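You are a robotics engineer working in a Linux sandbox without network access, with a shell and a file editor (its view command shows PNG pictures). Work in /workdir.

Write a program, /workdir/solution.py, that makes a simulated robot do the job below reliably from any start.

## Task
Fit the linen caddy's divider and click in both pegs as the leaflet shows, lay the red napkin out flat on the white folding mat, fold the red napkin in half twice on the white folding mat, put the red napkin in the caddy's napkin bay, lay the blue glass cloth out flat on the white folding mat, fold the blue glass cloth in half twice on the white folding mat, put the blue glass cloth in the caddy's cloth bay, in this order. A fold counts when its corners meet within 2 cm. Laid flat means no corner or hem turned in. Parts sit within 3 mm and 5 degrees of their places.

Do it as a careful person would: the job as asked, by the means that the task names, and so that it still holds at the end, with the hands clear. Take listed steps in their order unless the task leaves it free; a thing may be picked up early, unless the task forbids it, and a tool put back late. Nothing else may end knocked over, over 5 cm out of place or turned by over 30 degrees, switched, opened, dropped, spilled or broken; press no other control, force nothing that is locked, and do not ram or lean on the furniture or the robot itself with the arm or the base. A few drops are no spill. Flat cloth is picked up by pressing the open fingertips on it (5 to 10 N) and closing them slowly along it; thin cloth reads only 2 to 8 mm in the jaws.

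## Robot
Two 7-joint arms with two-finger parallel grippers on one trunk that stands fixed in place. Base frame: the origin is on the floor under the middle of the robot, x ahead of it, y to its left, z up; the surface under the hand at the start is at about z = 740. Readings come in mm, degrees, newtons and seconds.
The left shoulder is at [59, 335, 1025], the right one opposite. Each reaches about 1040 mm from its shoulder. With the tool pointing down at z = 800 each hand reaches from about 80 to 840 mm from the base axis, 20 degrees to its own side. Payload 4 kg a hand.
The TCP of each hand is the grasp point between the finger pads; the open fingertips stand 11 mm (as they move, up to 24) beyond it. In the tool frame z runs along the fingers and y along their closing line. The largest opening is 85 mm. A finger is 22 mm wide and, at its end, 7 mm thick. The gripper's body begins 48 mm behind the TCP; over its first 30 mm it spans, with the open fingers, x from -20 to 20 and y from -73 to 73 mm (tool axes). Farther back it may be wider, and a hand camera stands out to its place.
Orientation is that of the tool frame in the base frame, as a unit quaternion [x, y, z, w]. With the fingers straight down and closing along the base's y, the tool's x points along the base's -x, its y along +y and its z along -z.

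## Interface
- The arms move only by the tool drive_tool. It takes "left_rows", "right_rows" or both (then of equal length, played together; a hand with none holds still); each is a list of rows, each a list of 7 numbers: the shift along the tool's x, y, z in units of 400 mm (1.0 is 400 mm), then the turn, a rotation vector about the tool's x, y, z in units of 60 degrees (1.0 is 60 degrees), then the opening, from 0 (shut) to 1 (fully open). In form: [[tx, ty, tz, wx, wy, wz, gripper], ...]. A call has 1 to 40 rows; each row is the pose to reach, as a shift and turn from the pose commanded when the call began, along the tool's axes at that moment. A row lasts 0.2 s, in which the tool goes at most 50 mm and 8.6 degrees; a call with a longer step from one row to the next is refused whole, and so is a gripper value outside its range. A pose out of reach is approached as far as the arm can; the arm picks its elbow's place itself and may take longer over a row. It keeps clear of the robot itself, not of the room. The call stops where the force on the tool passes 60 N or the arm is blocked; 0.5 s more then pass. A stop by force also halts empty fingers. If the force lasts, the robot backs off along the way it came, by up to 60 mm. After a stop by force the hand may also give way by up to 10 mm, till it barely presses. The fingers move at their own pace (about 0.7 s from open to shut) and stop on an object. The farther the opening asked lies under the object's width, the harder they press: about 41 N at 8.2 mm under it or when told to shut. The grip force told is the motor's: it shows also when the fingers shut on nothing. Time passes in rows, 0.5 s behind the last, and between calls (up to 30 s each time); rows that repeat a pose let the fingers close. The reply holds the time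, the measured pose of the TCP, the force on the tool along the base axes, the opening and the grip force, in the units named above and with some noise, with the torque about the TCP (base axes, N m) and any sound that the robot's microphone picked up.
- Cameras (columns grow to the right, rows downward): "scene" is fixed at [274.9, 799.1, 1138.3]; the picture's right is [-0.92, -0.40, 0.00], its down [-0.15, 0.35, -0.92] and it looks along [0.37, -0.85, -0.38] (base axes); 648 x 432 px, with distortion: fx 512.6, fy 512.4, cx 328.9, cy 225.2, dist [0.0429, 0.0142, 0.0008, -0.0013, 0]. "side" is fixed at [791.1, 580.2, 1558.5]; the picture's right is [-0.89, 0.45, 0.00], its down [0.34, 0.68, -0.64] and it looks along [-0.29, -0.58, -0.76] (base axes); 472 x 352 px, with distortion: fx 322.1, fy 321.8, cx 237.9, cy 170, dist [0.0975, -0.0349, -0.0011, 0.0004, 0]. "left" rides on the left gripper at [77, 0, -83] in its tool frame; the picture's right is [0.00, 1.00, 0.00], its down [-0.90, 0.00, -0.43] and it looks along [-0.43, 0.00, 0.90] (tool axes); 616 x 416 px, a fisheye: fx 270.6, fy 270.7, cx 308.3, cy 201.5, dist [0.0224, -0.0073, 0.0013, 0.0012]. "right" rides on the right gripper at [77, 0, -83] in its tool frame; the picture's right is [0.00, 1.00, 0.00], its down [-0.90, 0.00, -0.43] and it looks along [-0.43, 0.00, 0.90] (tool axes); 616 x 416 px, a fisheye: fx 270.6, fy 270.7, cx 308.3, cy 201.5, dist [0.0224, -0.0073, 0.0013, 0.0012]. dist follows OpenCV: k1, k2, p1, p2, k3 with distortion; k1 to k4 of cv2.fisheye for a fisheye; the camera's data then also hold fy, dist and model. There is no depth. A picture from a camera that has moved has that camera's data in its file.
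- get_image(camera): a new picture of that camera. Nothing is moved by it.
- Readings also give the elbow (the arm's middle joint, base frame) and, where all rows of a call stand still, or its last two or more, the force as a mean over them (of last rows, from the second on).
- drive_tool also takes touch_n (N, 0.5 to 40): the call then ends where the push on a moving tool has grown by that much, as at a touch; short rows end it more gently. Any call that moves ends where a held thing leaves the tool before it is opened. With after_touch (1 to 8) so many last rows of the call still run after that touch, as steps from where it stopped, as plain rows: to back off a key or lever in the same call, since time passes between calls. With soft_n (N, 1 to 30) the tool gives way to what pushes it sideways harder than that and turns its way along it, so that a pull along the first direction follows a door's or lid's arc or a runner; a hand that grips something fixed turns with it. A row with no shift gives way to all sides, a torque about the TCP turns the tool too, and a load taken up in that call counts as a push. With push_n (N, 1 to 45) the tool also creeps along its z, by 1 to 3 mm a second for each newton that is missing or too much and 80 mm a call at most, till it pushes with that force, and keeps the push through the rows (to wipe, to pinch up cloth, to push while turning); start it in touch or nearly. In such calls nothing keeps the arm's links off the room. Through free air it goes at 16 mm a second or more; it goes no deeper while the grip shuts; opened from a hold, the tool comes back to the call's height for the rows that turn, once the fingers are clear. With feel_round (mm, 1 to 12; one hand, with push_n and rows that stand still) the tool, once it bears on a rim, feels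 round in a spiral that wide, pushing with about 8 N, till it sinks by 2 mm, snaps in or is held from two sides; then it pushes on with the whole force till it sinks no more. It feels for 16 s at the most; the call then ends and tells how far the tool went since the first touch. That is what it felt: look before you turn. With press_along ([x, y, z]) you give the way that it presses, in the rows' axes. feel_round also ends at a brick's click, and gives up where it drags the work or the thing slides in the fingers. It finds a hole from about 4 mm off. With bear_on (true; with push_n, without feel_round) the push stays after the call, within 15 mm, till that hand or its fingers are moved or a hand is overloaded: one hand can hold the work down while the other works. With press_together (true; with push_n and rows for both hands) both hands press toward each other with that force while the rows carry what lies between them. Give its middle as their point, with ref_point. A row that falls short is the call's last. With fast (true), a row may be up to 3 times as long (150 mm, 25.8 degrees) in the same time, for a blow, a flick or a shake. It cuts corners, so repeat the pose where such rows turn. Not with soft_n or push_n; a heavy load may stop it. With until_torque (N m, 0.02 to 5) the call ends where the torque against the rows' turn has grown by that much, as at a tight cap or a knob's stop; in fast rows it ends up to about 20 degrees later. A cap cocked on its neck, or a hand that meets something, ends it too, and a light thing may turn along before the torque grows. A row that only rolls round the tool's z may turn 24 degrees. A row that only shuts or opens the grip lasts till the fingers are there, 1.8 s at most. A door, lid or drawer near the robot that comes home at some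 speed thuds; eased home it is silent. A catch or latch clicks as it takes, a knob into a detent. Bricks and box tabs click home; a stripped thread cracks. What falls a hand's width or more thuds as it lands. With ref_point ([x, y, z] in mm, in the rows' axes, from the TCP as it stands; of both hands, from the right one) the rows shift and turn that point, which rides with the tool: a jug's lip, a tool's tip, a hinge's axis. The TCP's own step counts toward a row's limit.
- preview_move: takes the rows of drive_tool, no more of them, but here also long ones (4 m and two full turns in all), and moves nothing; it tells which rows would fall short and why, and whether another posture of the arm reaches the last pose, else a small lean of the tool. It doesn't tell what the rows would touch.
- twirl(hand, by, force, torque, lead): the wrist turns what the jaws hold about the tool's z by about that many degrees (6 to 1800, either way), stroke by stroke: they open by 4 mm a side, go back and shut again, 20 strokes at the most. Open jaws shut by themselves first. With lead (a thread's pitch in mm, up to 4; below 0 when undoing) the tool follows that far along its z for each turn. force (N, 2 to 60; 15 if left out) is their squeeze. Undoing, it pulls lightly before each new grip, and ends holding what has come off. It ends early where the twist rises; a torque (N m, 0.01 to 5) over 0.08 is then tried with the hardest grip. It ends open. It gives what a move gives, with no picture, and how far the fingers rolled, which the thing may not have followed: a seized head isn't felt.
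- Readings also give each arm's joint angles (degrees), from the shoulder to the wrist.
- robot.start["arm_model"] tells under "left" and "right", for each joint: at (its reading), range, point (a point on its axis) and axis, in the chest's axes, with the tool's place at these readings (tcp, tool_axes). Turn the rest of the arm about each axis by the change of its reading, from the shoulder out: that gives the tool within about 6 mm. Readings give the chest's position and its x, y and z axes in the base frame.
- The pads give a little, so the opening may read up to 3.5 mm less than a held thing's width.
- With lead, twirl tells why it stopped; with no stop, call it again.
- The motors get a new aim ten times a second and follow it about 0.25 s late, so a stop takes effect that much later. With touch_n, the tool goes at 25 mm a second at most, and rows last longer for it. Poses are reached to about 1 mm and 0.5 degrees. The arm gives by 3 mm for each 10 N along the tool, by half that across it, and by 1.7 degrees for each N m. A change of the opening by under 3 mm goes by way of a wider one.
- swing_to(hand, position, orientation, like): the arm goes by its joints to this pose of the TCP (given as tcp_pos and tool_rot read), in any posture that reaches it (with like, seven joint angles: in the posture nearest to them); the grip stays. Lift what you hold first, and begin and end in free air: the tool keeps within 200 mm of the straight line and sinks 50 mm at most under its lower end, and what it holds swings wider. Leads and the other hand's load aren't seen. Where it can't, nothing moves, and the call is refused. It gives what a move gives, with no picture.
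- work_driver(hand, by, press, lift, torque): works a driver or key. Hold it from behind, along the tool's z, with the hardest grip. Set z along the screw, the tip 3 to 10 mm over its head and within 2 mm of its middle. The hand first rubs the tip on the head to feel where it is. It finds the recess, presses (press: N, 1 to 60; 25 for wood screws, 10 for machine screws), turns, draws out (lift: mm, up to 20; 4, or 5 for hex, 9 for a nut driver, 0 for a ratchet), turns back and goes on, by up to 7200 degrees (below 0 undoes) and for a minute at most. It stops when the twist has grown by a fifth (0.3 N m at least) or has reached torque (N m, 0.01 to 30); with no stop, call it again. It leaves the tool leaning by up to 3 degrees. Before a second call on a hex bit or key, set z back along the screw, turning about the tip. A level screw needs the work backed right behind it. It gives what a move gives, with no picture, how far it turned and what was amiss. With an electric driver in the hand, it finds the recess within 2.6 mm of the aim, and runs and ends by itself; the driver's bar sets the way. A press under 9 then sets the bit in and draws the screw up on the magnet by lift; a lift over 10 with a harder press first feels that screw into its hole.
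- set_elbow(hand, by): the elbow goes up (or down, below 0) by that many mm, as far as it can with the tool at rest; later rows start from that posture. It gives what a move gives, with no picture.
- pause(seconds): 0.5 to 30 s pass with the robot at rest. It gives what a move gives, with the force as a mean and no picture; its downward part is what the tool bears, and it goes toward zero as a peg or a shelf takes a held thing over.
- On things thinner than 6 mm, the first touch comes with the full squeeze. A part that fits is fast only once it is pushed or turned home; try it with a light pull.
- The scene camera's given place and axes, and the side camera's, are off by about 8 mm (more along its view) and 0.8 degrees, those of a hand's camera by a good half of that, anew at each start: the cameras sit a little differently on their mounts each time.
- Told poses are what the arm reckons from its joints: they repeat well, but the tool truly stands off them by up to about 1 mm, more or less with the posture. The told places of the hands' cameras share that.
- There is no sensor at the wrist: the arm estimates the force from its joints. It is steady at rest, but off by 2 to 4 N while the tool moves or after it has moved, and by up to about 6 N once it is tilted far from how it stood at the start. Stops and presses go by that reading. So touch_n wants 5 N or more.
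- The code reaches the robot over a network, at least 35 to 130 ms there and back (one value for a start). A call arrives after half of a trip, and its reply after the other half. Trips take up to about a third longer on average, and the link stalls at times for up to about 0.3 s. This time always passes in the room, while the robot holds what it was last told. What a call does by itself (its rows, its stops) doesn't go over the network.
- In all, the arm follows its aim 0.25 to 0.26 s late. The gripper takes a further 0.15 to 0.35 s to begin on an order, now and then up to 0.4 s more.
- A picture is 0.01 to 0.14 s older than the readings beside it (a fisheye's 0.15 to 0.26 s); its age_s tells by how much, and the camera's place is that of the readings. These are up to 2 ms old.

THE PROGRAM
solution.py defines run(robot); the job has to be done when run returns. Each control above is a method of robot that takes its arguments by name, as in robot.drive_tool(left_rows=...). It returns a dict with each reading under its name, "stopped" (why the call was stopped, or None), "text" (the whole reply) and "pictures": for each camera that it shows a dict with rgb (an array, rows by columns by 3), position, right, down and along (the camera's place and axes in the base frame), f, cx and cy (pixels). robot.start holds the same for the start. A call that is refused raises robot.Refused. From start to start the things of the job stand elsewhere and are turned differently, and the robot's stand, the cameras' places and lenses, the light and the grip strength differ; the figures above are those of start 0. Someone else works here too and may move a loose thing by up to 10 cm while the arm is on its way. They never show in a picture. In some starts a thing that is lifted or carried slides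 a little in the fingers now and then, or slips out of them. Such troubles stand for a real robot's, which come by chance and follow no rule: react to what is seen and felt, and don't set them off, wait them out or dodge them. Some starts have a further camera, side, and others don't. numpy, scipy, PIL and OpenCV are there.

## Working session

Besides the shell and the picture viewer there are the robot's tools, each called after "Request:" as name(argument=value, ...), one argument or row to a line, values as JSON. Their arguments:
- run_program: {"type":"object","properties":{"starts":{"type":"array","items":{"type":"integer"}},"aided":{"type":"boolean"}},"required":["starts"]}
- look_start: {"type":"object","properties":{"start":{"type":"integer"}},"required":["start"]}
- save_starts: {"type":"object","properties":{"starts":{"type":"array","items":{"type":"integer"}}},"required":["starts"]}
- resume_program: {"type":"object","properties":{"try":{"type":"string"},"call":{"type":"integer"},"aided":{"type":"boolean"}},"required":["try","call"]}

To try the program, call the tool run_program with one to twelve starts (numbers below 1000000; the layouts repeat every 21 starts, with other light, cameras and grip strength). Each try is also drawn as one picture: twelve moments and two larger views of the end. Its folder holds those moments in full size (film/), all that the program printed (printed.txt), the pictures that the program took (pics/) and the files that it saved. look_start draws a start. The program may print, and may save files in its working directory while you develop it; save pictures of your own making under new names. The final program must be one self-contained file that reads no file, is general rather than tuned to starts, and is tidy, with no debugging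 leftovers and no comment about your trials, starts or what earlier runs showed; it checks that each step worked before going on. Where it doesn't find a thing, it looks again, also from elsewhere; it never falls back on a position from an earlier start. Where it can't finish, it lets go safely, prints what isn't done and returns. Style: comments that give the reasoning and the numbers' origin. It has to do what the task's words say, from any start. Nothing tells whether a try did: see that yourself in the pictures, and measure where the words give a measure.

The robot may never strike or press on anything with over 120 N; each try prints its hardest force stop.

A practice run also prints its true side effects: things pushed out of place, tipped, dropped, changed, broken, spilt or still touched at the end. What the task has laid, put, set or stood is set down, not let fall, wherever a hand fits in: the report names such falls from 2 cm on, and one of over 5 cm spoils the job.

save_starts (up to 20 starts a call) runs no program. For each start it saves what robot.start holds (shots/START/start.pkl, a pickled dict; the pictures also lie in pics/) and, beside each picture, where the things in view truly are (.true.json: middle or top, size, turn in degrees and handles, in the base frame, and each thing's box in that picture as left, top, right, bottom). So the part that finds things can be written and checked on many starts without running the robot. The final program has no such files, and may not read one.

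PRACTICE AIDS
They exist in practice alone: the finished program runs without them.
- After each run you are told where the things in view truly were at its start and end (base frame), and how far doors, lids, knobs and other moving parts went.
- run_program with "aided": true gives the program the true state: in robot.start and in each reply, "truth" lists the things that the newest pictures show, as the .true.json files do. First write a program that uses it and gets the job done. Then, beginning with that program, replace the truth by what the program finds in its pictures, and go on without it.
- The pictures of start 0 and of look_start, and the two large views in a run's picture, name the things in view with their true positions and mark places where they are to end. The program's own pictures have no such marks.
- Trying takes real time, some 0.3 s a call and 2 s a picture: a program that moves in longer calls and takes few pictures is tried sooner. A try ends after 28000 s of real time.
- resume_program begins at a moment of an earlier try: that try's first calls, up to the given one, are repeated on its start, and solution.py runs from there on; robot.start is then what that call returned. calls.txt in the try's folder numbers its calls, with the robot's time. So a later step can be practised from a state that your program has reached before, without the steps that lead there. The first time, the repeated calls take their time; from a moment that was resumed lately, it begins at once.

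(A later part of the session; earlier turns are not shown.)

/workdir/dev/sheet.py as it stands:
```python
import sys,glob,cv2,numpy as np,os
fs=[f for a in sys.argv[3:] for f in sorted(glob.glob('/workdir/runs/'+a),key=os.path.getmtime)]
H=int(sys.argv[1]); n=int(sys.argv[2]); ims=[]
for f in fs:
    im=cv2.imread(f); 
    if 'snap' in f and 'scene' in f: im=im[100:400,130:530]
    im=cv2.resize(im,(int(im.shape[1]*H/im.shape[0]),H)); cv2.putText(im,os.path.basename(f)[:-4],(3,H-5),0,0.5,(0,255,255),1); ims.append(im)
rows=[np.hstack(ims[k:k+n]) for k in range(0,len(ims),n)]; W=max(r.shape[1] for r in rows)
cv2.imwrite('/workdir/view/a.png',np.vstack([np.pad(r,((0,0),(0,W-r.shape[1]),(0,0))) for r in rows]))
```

```bash
cd /workdir; for s in 2656 2678; do echo == $s; grep -v "CHECKPOINT\|TRUTH\|^   q \|ways\|share\|elbow\|DEFECTS" runs/073*$s/log.txt | cut -c1-220; done; python3 dev/sheet.py 230 9 '073*2656/look*.jpg' '073*2678/look*.jpg'
```

```text
== 2656
empty {'left': 0.0, 'right': 0.0}
mount left [ 1.  -5.  -1.1 -0.2  0.3  0.5]
mount right [ 0.4  1.1  3.9  0.5 -0.5  0.1]
mat [597.1 -86.3 742.    0.    0.   90. ] 0.67
sockets 0.43 [537.6 313.5 780. ] [736.8 313.3 780. ] 2
red 38
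LOOK 1 red area 0.25 box [161.6 186.5] whole True
 MOVE drag [0.8] [('c3', 43, 34, 'z-1')]
  pinched [('r', 'W42', 'lean0', 2.4)]  r:c3[-33, -8, -13] r:c0[7, -35, -14]
LOOK 2 red area 0.36 box [285.9 160. ] whole False
LOOK 3 red area 0.37 box [289.3 159.6] whole True
 MOVE pair 0.60 cost 24 [0.95, 0.62] [('c1', -3, 0, 'z2'), ('c3', 55, 51, 'z1')]
  pinched [('l', 'W32', 'lean0', 2.0), ('r', 'W48', 'lean0', 2.7)]  l:c1[0, 0, 7] r:c3[-50, -9, -11]
  lay: held 18 [1.6 1.6] beyond True cost 15 flip True
LOOK 4 red area 0.43 box [254.5 242.5] whole True
 MOVE pair 0.64 cost 52 [0.95, 0.95] [('c1', -1, 0, 'z8'), ('c2', -2, 1, 'z11')]
  pinched [('l', 'W32', 'lean7', 2.4), ('r', 'W32', 'lean0', 1.7)]  l:c1[2, -1, 7] r:c2[2, 0, 11]
  lay: held 14 [32.1 32.1] beyond False cost 17 flip True
LOOK 5 red area 0.92 box [291.5 293.2] whole True
  flat? gaps [1.2 1.  4.8 3.1] waves 17 short 28 area 0.92
  square_up [[1, -20], [11, -6], [9, 30], [-22, -4]]
  smoothed -8 [('l', 'lean4', 'z-0.7', 69.4, [-3.0, 1.0, 9.0])] 
  (left the tool, going on)
LOOK 6 red area 0.93 box [293.  290.5] whole True
  flat? gaps [1.  4.9 0.2 1.9] waves 17 short 28 area 0.93
  square_up [[-31, -48], [-20, -30], [-35, 6], [-51, -26]]
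 MOVE pair 0.80 cost 46 [0.95, 0.95] [('c0', 5, -3, 'z16'), ('c3', -4, 2, 'z1')]
Laying out the red cloth: stopped in row 3 (left hand): the force on the tool passed its limit at 72 N (the readings are from after the stop); the commanded pose is now the measured one.
LOOK 7 red area 0.93 box [293.8 290.4] whole True
  flat? gaps [1.3 4.8 1.1 1.4] waves 17 short 30 area 0.93
  square_up [[-31, -48], [-20, -31], [-35, 6], [-51, -27]]
 MOVE pair 0.22 cost 47 [0.95, 0.95] [('c0', 5, -3, 'z16'), ('c3', -4, 1, 'z1')]
Laying out the red cloth: stopped in row 3 (left hand): the force on the tool passed its limit at 74 N (the readings are from after the stop); the commanded pose is now the measured one.
LOOK 8 red area 0.93 box [293.2 290.4] whole True
  flat? gaps [2.1 4.5 0.8 0.1] waves 18 short 31 area 0.93
  square_up [[-31, -47], [-20, -31], [-34, 7], [-51, -28]]
 MOVE drag [0.95] [('c3', -3, -2, 'z1')]
  pinched [('r', 'W32', 'lean0', 2.0)]  r:c3[0, 0, -1]
LOOK 9 red area 0.49 box [194.  351.7] whole False
LOOK 10 red area 0.49 box [192.9 352.7] whole True
 MOVE pair 0.54 cost 21 [0.21, 0.95] [('c0', 77, -29, 'z1'), ('c3', 19, 8, 'z-1')]
  pinched [('l', 'W52', 'lean0', 2.0), ('r', 'W32', 'lean0', 2.0)]  l:c0[29, -30, -13] r:c3[-10, -1, -1]
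  lay: held 12 [7.9 7.9] beyond True cost 18 flip True
LOOK 11 red area 0.68 box [310.7 248.7] whole True
 MOVE pair 0.59 cost 29 [0.21, 0.95] [('c1', 6, 7, 'z6'), ('c2', -1, 2, 'z8')]
Laying out the red cloth: the fingers caught on something hard.
LOOK 12 red area 0.68 box [307.9 247.1] whole True
SETBACK the red cloth won't lie flat
== 2678
empty {'left': 0.0, 'right': 0.0}
mount left [-0.9  0.9  9.7 -0.2 -0.2 -0.2]
mount right [ -0.5  -3.3 -10.   -0.1   0.1  -0.1]
mat [597.1 -36.  742.   -0.1   0.   90. ] 0.57
sockets 0.36 [540.4 364.9 780. ] [739.5 363.7 780. ] 2
blue 38
LOOK 1 blue area 0.22 box [175.4 150.2] whole True
 MOVE drag [0.8] [('c1', 8, 9, 'z-1')]
  pinched [('r', 'W42', 'lean0', 3.6)]  r:c1[-6, 3, -8]
LOOK 2 blue area 0.38 box [124.2 309.2] whole True
 MOVE pair 0.56 cost 18 [0.95, 0.8] [('c2', 28, -8, 'z1'), ('c1', 22, 9, 'z3')]
  pinched [('l', 'W32', 'lean0', 1.5), ('r', 'W42', 'lean0', 2.4)]  l:c2[-10, 3, -11] r:c1[-5, 2, -8]
  lay: held 14 [53.4 13.4] beyond True cost 22 flip False
LOOK 3 blue area 0.83 box [325.5 254. ] whole True
 MOVE pair 0.77 cost 33 [0.8, 0.95] [('c3', 1, -1, 'z3'), ('c0', -2, 1, 'z1')]
Laying out the blue cloth: stopped in row 3 (left hand): the force on the tool passed its limit at 64 N (the readings are from after the stop); the commanded pose is now the measured one.
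LOOK 4 blue area 0.83 box [326.7 253. ] whole True
 MOVE pair 0.21 cost 28 [0.8, 0.95] [('c3', 1, -2, 'z3'), ('c0', -1, 1, 'z1')]
Laying out the blue cloth: stopped in row 3 (left hand): the force on the tool passed its limit at 62 N (the readings are from after the stop); the commanded pose is now the measured one.
LOOK 5 blue area 0.83 box [326.  252.8] whole True
 MOVE pair 0.20 cost 30 [0.91, 0.8] [('c2', 74, -13, 'z1'), ('c1', 0, 2, 'z2')]
  pinched [('l', 'W32', 'lean0', 2.1), ('r', 'W42', 'lean0', 2.4)]  l:c2[-14, 58, -12] r:c1[-1, 0, 0]
  lay: held 14 [52.6 12.6] beyond True cost 22 flip False
LOOK 6 blue area 0.80 box [322.8 253.3] whole True
 MOVE drag [0.8] [('c1', 21, 11, 'z12')]
  pinched [('r', 'W42', 'lean0', 2.7)]  r:c1[-15, 0, 9]
LOOK 7 blue area 0.50 box [158.  371.8] whole True
 MOVE pair 0.47 cost 20 [0.95, 0.13] [('c3', -1, 0, 'z4'), ('c2', 67, 39, 'z15')]
  pinched [('l', 'W32', 'lean0', 2.1), ('r', 'W52', 'lean-4', 2.4)]  l:c3[-2, 0, 6] r:c2[-34, -23, -9]
  lay: held 14 [122.6 162.6] beyond False cost 17 flip True
LOOK 8 blue area 0.60 box [313.2 205.6] whole False
LOOK 9 blue area 0.59 box [311.1 204.1] whole True
 MOVE pair 0.59 cost 53 [0.7, 0.95] [('c3', 3, 14, 'z10'), ('c1', 0, -1, 'z14')]
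  pinched [('l', 'W45', 'lean7', 2.7), ('r', 'W32', 'lean0', 1.5)]  l:c3[12, 0, 14] r:c1[-6, 1, 23]
 253:0.0(2.7 1.5) 264:-0.9(2.7 1.5) 275:-1.1(2.7 1.5) 284:-1.3(2.7 1.5) 294:-0.5(2.7 1.5) 305:-0.5(2.7 1.5) 314:-0.7(2.7 1.5) 325:-2.0(2.7 1.5) 334:-1.2(2.7 1.5) 344:-1.0(2.7 1.5) 354:-1.0(2.7 1.5) l:c3[9, 0, 15] r:c1[-6
  lay: held 18 [54.8 94.8] beyond False cost 16 flip True
LOOK 10 blue area 0.38 box [220.5 233.4] whole True
SETBACK the blue cloth won't lie flat
```

View /workdir/view/a.png

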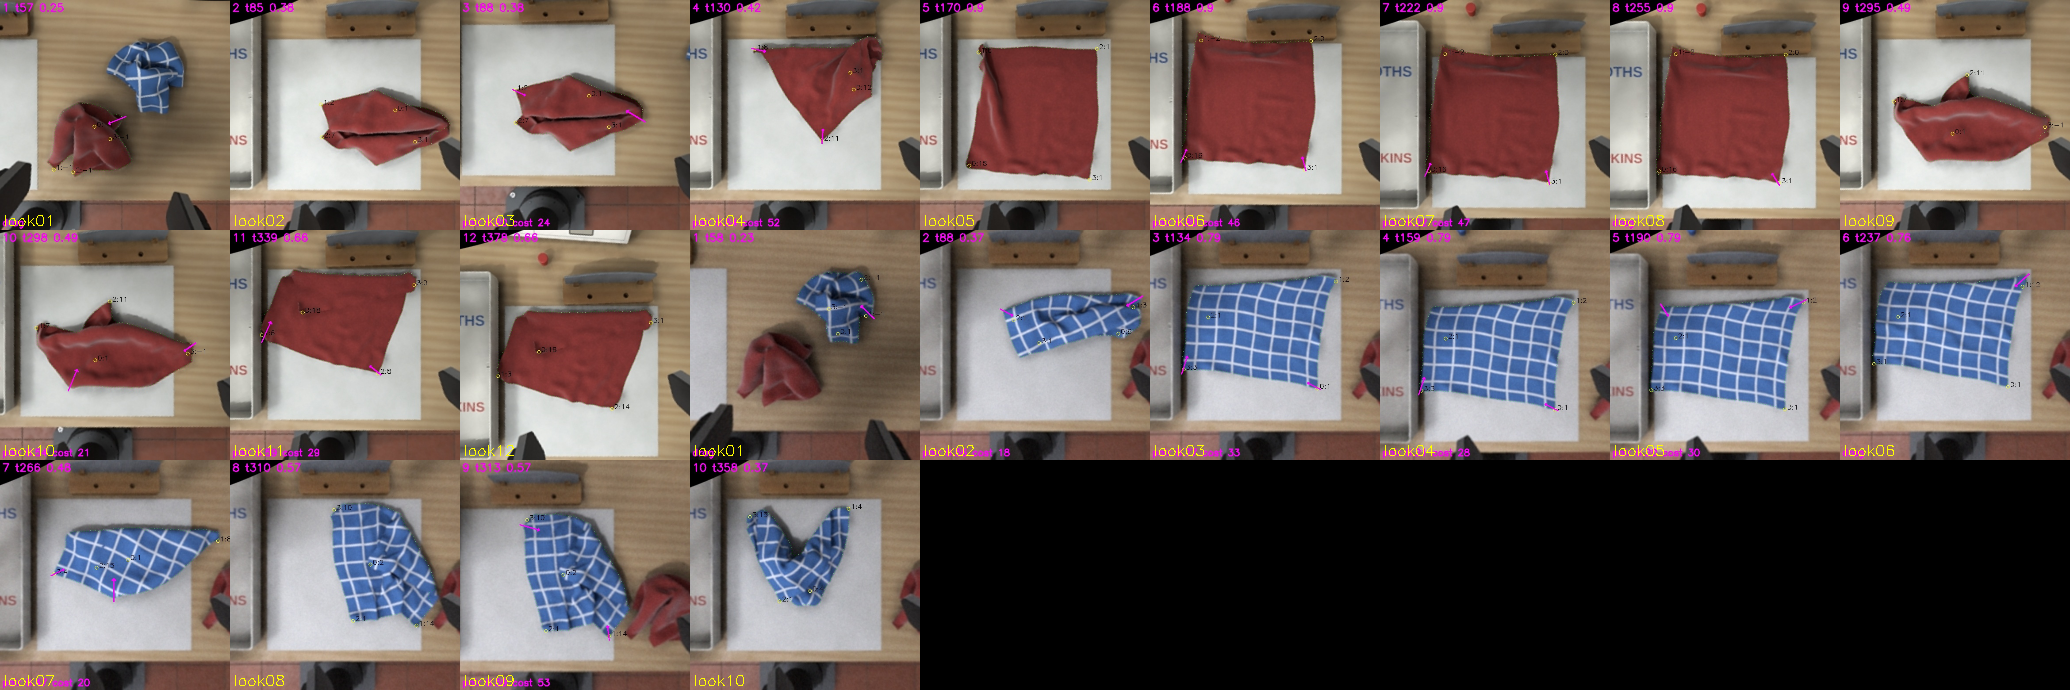

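```bash
cd /workdir; for d in runs/073* runs/072*; do sed -n '1,/FLAT/p' $d/log.txt | grep -q FLAT && (echo -n "$(basename $d | cut -c10-) "; sed -n '1,/FLAT/p' $d/log.txt | grep "DEFECTS" | tail -1 | cut -c10-200; sed -n '1,/FLAT/p' $d/log.txt | grep "flat?\|smoothed\|nudged" | tail -4 | cut -c1-100); done; cat src/50_bench.py
```

```text
2520   c0NR(in -0 side 1 z 5 gap 3) c1FR(in 0 side -1 z 7 gap 2) c2FL(in -5 side -0 z 7 gap 1) c3NL(in 15 side 5 z 12 gap 6) d [295, 295, 280, 283] open 0.98
   nudged [[2, 8], [-14, 2]] -> [[0, 0, 0], [0, 0, 0], [0, 2, 1], [0, -1, 2]]
  flat? gaps [2.8 1.5 1.2 6.5] waves 11 short -1 area 1.00
   nudged [[-10, 1], [6, 0]] -> [[2, -2, 0], [2, 1, 0], [-8, 2, -1], [-7, -2, 0]]
  flat? gaps [3.5 1.5 1.4 6.4] waves 13 short -1 area 1.00
2542   c0FR(in 0 side -6 z 10 gap 1) c1NR(in 8 side -2 z 22 gap 3) c2NL(in -4 side 4 z 1 gap 1) c3FL(in 1 side 0 z 6 gap 1) d [269, 302, 270, 302] open 0.99
  smoothed -23 [('l', 'lean0', 'z-0.5', 71.3, [-1.0, 0.0, 9.0]), ('r', 'lean0', 'z-0.8', 71.3, [-3.0
  flat? gaps [2.4 0.7 1.8 1.1] waves 14 short 3 area 1.04
   nudged [[-13, 5], [-12, 22]] -> [[11, 18, -1], [8, 1, 1], [-8, 2, 0], [-11, 19, 1]]
  flat? gaps [3.  0.8 1.1 0.8] waves 11 short 1 area 1.03
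2565   c0FR(in -4 side 3 z 1 gap 1) c1FL(in 7 side -2 z 14 gap 3) c2NL(in -5 side 2 z 1 gap 1) c3NR(in 10 side 4 z 24 gap 5) d [297, 293, 286, 290] open 1.0
   nudged [[-2, 7], [-16, -8]] -> [[-11, -5, 0], [0, -6, 0], [0, 0, 0], [-10, -2, 3]]
  flat? gaps [4.7 2.3 3.7 1.3] waves 10 short 4 area 1.01
   nudged [[-3, 12], [-2, 6]] -> [[5, 7, 0], [-3, 7, 0], [-1, 3, 0], [3, 3, 0]]
  flat? gaps [5.  1.4 3.2 1. ] waves 9 short 1 area 1.01
2587   c0FR(in -5 side 1 z 5 gap 2) c1NR(in 7 side -2 z 23 gap 1) c2NL(in -5 side 2 z 1 gap 0) c3FL(in 4 side -1 z 12 gap 2) d [261, 305, 272, 306] open 0.99
   nudged [[-3, 6], [-26, 0]] -> [[-20, -10, 1], [-23, 4, 1], [1, 4, 0], [1, -8, 0]]
  flat? gaps [0.9 1.5 0.2 1.4] waves 12 short 1 area 1.04
   nudged [[-4, 4], [-2, 14]] -> [[7, 11, 0], [6, 1, 0], [-1, 1, 0], [-3, 10, 0]]
  flat? gaps [0.9 2.2 1.6 0.3] waves 11 short 0 area 1.04
2609   c0NL(in -3 side -0 z 1 gap 2) c1FL(in 7 side 1 z 1 gap 3) c2FR(in -6 side -1 z 1 gap 4) c3NR(in 1 side 3 z 1 gap 3) d [291, 290, 298, 292] open 0.99
   nudged [[-1, 12], [-7, -12]] -> [[-1, -2, 0], [0, 6, 0], [0, 7, 0], [-1, -11, 0]]
  flat? gaps [2.6 3.6 4.9 1.7] waves 13 short 1 area 1.01
   nudged [[-10, -1], [-4, -3]] -> [[-9, -3, 0], [-1, 1, 1], [0, 0, 0], [-1, 0, 0]]
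  flat? gaps [1.7 3.4 3.8 2.9] waves 11 short -2 area 1.01
2633   c0NL(in -7 side -7 z 1 gap 1) c1NR(in -4 side -2 z 3 gap 2) c2FR(in 0 side -1 z 7 gap 0) c3FL(in 9 side 0 z 8 gap 8) d [269, 308, 265, 305] open 0.99
  smoothed -12 [('l', 'lean0', 'z-1.3', 72.3, [-7.0, -3.0, 11.0])] 
  flat? gaps [ 1.7  3.5 15.8  0.1] waves 20 short 9 area 1.02
   nudged [[-49, 2], [-39, -9]] -> [[-49, -7, 0], [-36, -5, 0], [-21, 4, -9], [-41, 6, 9]]
  flat? gaps [1.4 2.3 0.4 8.3] waves 15 short 2 area 1.02
2701   c0NR(in -2 side -0 z 1 gap 2) c1FR(in 5 side -5 z 16 gap 1) c2FL(in 3 side 0 z 7 gap 3) c3NL(in 16 side -2 z 25 gap 7) d [290, 284, 281, 283] open 0.99
   nudged [[-9, 21], [-1, 20]] -> [[9, 4, 0], [4, 14, 0], [1, 14, 2], [-3, 13, 0]]
  flat? gaps [1.9 1.7 2.8 5.8] waves 13 short 8 area 1.01
   nudged [[-5, 6], [-11, 2]] -> [[-10, 4, 0], [-4, 2, 0], [-2, -2, 0], [-1, 4, 0]]
  flat? gaps [1.8 1.4 3.  7.2] waves 13 short 1 area 1.01
2725   c0NL(in -8 side 4 z 4 gap 2) c1FL(in 8 side 0 z 1 gap 5) c2FR(in -4 side -0 z 9 gap 3) c3NR(in -3 side -1 z 1 gap 1) d [268, 298, 275, 310] open 1.0
   nudged [[2, 18], [-1, 12]] -> [[0, 9, 1], [1, 13, 0], [4, 13, 0], [4, 6, 0]]
  flat? gaps [1.7 0.7 1.8 5.5] waves 12 short 5 area 1.01
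   nudged [[4, 6], [-6, -7]] -> [[1, -3, 0], [0, 1, 0], [1, 1, 0], [-1, -4, 0]]
  flat? gaps [1.9 1.5 2.6 5.3] waves 10 short 4 area 1.01
2747   c0NL(in -0 side 0 z 1 gap 3) c1FL(in 13 side 4 z 1 gap 7) c2FR(in -3 side -2 z 1 gap 0) c3NR(in -2 side 3 z 1 gap 2) d [282, 285, 298, 293] open 1.0
   nudged [[-30, -4], [-25, -13]] -> [[-27, -4, 0], [-22, 4, 0], [-4, 6, 0], [-9, -7, 0]]
  flat? gaps [4.7 0.4 1.2 7.6] waves 13 short 1 area 0.99
   nudged [[-15, -8], [-9, -9]] -> [[1, -1, 0], [-1, -3, 0], [-10, -8, 0], [-10, -4, 0]]
  flat? gaps [3.1 2.2 0.5 7.4] waves 13 short 2 area 1.01
2763   c0NR(in -6 side -0 z 1 gap 0) c1FR(in -2 side 2 z 1 gap 1) c2FL(in -2 side -1 z 1 gap 1) c3NL(in 1 side -4 z 11 gap 1) d [272, 310, 277, 307] open 1.0
   nudged [[30, 60], [37, 55]] -> [[1, 56, 2], [21, 41, 2], [32, 52, 0], [33, 56, 3]]
  flat? gaps [ 2.9  0.9 15.2  0.5] waves 14 short 2 area 1.03
  smoothed -11 [('r', 'lean0', 'z-0.8', 71.6, [-2.0, 1.0, 9.0])] 
  flat? gaps [0.8 0.5 1.4 1.2] waves 12 short -2 area 1.04
2323   c0FR(in -6 side 2 z 1 gap 1) c1FL(in -0 side -3 z 7 gap 2) c2NL(in -1 side -1 z 5 gap 1) c3NR(in 5 side -3 z 20 gap 1) d [298, 294, 292, 290] open 1.0
   nudged [[-1, 4], [-11, -2]] -> [[-8, -1, 0], [-2, -2, 0], [-1, 1, -1], [1, 10, 38]]
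  flat? gaps [1.1 1.3 1.4 1.2] waves 12 short 2 area 1.00
   nudged [[1, 6], [-6, -7]] -> [[1, 1, 0], [-1, 1, 0], [0, -1, -1], [-5, 3, 9]]
  flat? gaps [1.3 0.5 1.1 1.9] waves 10 short -0 area 1.01
2350   c0NR(in -4 side -2 z 3 gap 1) c1FR(in -3 side -1 z 1 gap 1) c2FL(in -4 side -2 z 4 gap 1) c3NL(in 1 side -0 z 16 gap 1) d [273, 309, 274, 308] open 1.0
  smoothed -23 [('l', 'lean0', 'z-0.8', 71.0, [0.0, -2.0, 8.0]), ('r', 'lean0', 'z-0.6', 71.8, [-2.0
  flat? gaps [0.8 2.1 0.9 2.7] waves 9 short -0 area 1.03
   nudged [[-4, 9], [-5, 1]] -> [[0, 0, 1], [1, 3, 0], [-4, 6, -1], [-4, 0, 1]]
  flat? gaps [0.9 1.5 0.6 1.3] waves 10 short -0 area 1.03
2381   c0NL(in -4 side -1 z 5 gap 2) c1FL(in 8 side 1 z 18 gap 1) c2FR(in -3 side 2 z 1 gap 0) c3NR(in -3 side -2 z 4 gap 1) d [273, 304, 274, 307] open 0.98
  smoothed 0 [('r', 'lean-12', 'z-1.5', 73.0, [-0.0, -4.0, 10.0])] 
  flat? gaps [3.2 1.3 1.5 1.3] waves 13 short 6 area 1.00
   nudged [[-4, 8], [1, -14]] -> [[0, 4, 1], [3, -7, 0], [-1, -10, 0], [0, 0, 0]]
  flat? gaps [2.3 0.7 0.3 0.8] waves 13 short 2 area 1.02
2394   c0FR(in -3 side 5 z 1 gap 1) c1FL(in 2 side -3 z 12 gap 2) c2NL(in -3 side -0 z 11 gap 1) c3NR(in -2 side 2 z 1 gap 3) d [293, 295, 290, 292] open 0.99
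  smoothed -12 [('l', 'lean0', 'z-0.8', 71.4, [-4.0, -0.0, 9.0])] 
  flat? gaps [1.3 1.5 0.9 0.4] waves 13 short 7 area 0.98
   nudged [[3, 7], [-14, -6]] -> [[-2, 1, 0], [1, 2, 0], [0, 0, 0], [-10, -1, 0]]
  flat? gaps [2.9 0.9 2.2 1.2] waves 9 short 3 area 0.99
2417   c0NR(in -1 side 0 z 1 gap 2) c1FR(in -3 side 2 z 1 gap 1) c2FL(in -0 side 2 z 1 gap 2) c3NL(in 0 side -3 z 1 gap 2) d [278, 309, 276, 309] open 1.0
  smoothed -12 [('r', 'lean0', 'z-0.8', 71.3, [-4.0, 2.0, 8.0])] 
  flat? gaps [0.2 2.4 1.6 1. ] waves 11 short 1 area 1.05
   nudged [[2, 14], [0, 20]] -> [[-7, 17, 0], [-5, 8, 0], [3, 7, -3], [3, 18, 0]]
  flat? gaps [1.7 0.7 2.3 1.8] waves 10 short -3 area 1.05
2446   c0FL(in -5 side -4 z 4 gap 2) c1NL(in -2 side -1 z 4 gap 2) c2NR(in 1 side -3 z 2 gap 3) c3FR(in 6 side 1 z 1 gap 5) d [292, 294, 284, 292] open 0.99
  smoothed -12 [('r', 'lean0', 'z-1.3', 73.0, [-4.0, -0.0, 10.0])] 
  flat? gaps [3.6 2.2 3.8 1.1] waves 11 short 3 area 1.00
   nudged [[-17, -2], [9, 1]] -> [[-10, 4, 1], [-12, -5, 0], [7, -5, 0], [6, 4, 0]]
  flat? gaps [3.  5.3 2.2 1.7] waves 11 short 1 area 0.99
2468   c0NR(in -5 side -1 z 1 gap 2) c1FR(in -3 side 4 z 1 gap 2) c2FL(in 0 side 5 z 7 gap 0) c3NL(in 11 side 0 z 20 gap 1) d [275, 310, 261, 303] open 0.99
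   nudged [[-12, 44], [-20, 81]] -> [[-52, 67, -19], [-26, 32, 0], [-8, 35, 1], [-13, 78, 1]]
  flat? gaps [1.3 0.4 0.4 0.6] waves 11 short 3 area 1.02
   nudged [[-4, 9], [13, 1]] -> [[3, -2, 0], [11, 4, 0], [-4, 7, 0], [1, -1, 0]]
  flat? gaps [1.5 2.4 0.1 1.4] waves 10 short -2 area 1.03
2483   c0FR(in -5 side 4 z 3 gap 1) c1FL(in 8 side -1 z 9 gap 8) c2NL(in -3 side 2 z 2 gap 1) c3NR(in 3 side 2 z 15 gap 1) d [292, 290, 296, 294] open 0.99
   nudged [[-19, -12], [-13, -13]] -> [[-9, -7, -1], [-5, -5, 3], [-16, -10, 0], [-9, -12, -3]]
  flat? gaps [1.  0.8 0.8 5.1] waves 10 short 8 area 1.01
   nudged [[-4, -2], [-4, -11]] -> [[-4, -9, 1], [1, -3, 0], [0, -1, 0], [-1, 1, 5]]
  flat? gaps [0.5 0.9 7.7 0.9] waves 12 short -0 area 1.02
2516   c0NL(in -7 side 2 z 1 gap 3) c1NR(in 10 side -1 z 2 gap 11) c2FR(in 6 side 1 z 13 gap 3) c3FL(in 4 side 2 z 13 gap 2) d [271, 292, 265, 306] open 0.99
  smoothed -11 [('l', 'lean0', 'z-0.6', 71.3, [1.0, 4.0, 8.0])] 
  flat? gaps [10.1  2.3  2.   2.6] waves 12 short 3 area 1.02
   nudged [[4, 4], [10, 0]] -> [[2, -1, 0], [-1, 2, 1], [8, 0, -1], [2, 1, 0]]
  flat? gaps [10.5  3.1  1.8  3.3] waves 11 short -1 area 1.03


# ---------------------------------------------------------------- the workplace

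class Bench:
    """The robot, its cameras and what is known of the table."""

    def __init__(self, robot):
        self.bot = Robot(robot)
        self.eyes = Eyes(self.bot)
        self.mat = None  # the middle of its top
        self.mat_axes = None
        self.caddy = None
        self.pegged = []  # the colours of the pegs that are in
        self.holder = []  # as obstacles
        self.overview = []

    def survey(self):
        """Look over the table from three sides with each hand: it shows the things and calibrates the cameras."""
        bot, eyes = self.bot, self.eyes
        posts = {'left': np.array([480.0, 200, 1010]), 'right': np.array([480.0, -230, 1010])}
        for hand in HANDS:
            # The arms may start wound up; a swing brings each into the elbow-up posture.
            if not bot.swing(hand, posts[hand], tool(0, 15)):
                bot.travel({hand: (posts[hand], tool(0, 15), None)})
        bot.go({h: [(None, None, 0)] for h in HANDS}, rest=3)
        bot.empty = {h: bot.opening(h) for h in HANDS}
        print('empty', bot.empty)  #DEV
        for yaw, lean in ((80, 40), (-80, 40), (0, 15)):
            bot.go({h: [(posts[h], tool(yaw, lean), bot.FULL)] for h in HANDS}, rest=2)
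            for hand in HANDS:
                eyes.album[hand].append(eyes.noted(hand, bot.picture(hand)))
        for hand in HANDS:
            eyes.learn_mount(hand, posts[hand])
        taken = eyes.album['left'][-3:] + eyes.album['right'][-3:]
        mat = find_mat([eyes.corrected(cam) for cam in taken[1:4] + taken[5:]])
        if mat is None:
            raise Setback('the mat is not to be seen')
        self.mat, self.mat_axes = mat[:3], turn(UP, mat[3])
        for hand in HANDS:
            eyes.learn_tint(hand, self.mat)
        self.overview = [eyes.corrected(cam) for cam in taken]
        self.caddy = find_caddy(self.overview, self.mat + [0, 200, 0], 450)
        if self.caddy is None:
            self.search_caddy()

    def alone(self, hand):
        """Park the other hand."""
        other = HANDS[hand == 'left']
        if np.linalg.norm(self.bot.place(other) - self.bot.parked(other)[0]) > 20:
            self.bot.travel({other: self.bot.parked(other)})

    def search_caddy(self, hand='left'):
        self.alone(hand)
        for along, aside in ((0, 380), (200, 380), (-120, 380), (0, 200)):
            target = self.mat + [along, aside, 0]
            found = find_caddy([self.eyes.view(hand, target, 330)], target, 350, self.pegged)
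            if found:
                self.caddy = found
                return
        raise Setback("the caddy's sockets are not to be seen")

    def measure_caddy(self, hand='left'):
        """Look straight down on the sockets. Returns the picture."""
        self.alone(hand)
        for _ in range(2):
            target = (self.caddy.socket('red') + self.caddy.socket('blue')) / 2
            cam = self.eyes.view(hand, target, 220, yaws=bearing(self.caddy.x) + np.array([90, -90]), learn=not self.bot.holding(hand))
            found = find_caddy([cam], target, 250, self.pegged)
            if found:
                self.caddy = found
                caddy_probe(self)  #DEV
                return cam
            self.search_caddy(hand)
        raise Setback("the caddy's sockets are not to be seen")

    def obstacles(self):
        return self.caddy.obstacles() + self.holder

    def on_mat(self, x, y, z=MAT_TOP):
        return at(self.mat + self.mat_axes @ [x, y, 0], z)

    def floor(self, point):
        """The height of what a thing at this place lies on."""
        if np.all(np.abs(self.caddy.local(point)[:2]) < [194, 97]):
            return CADDY_FLOOR
        return MAT_TOP if np.all(np.abs((point - self.mat) @ self.mat_axes)[:2] < MAT_HALF) else TABLE
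```

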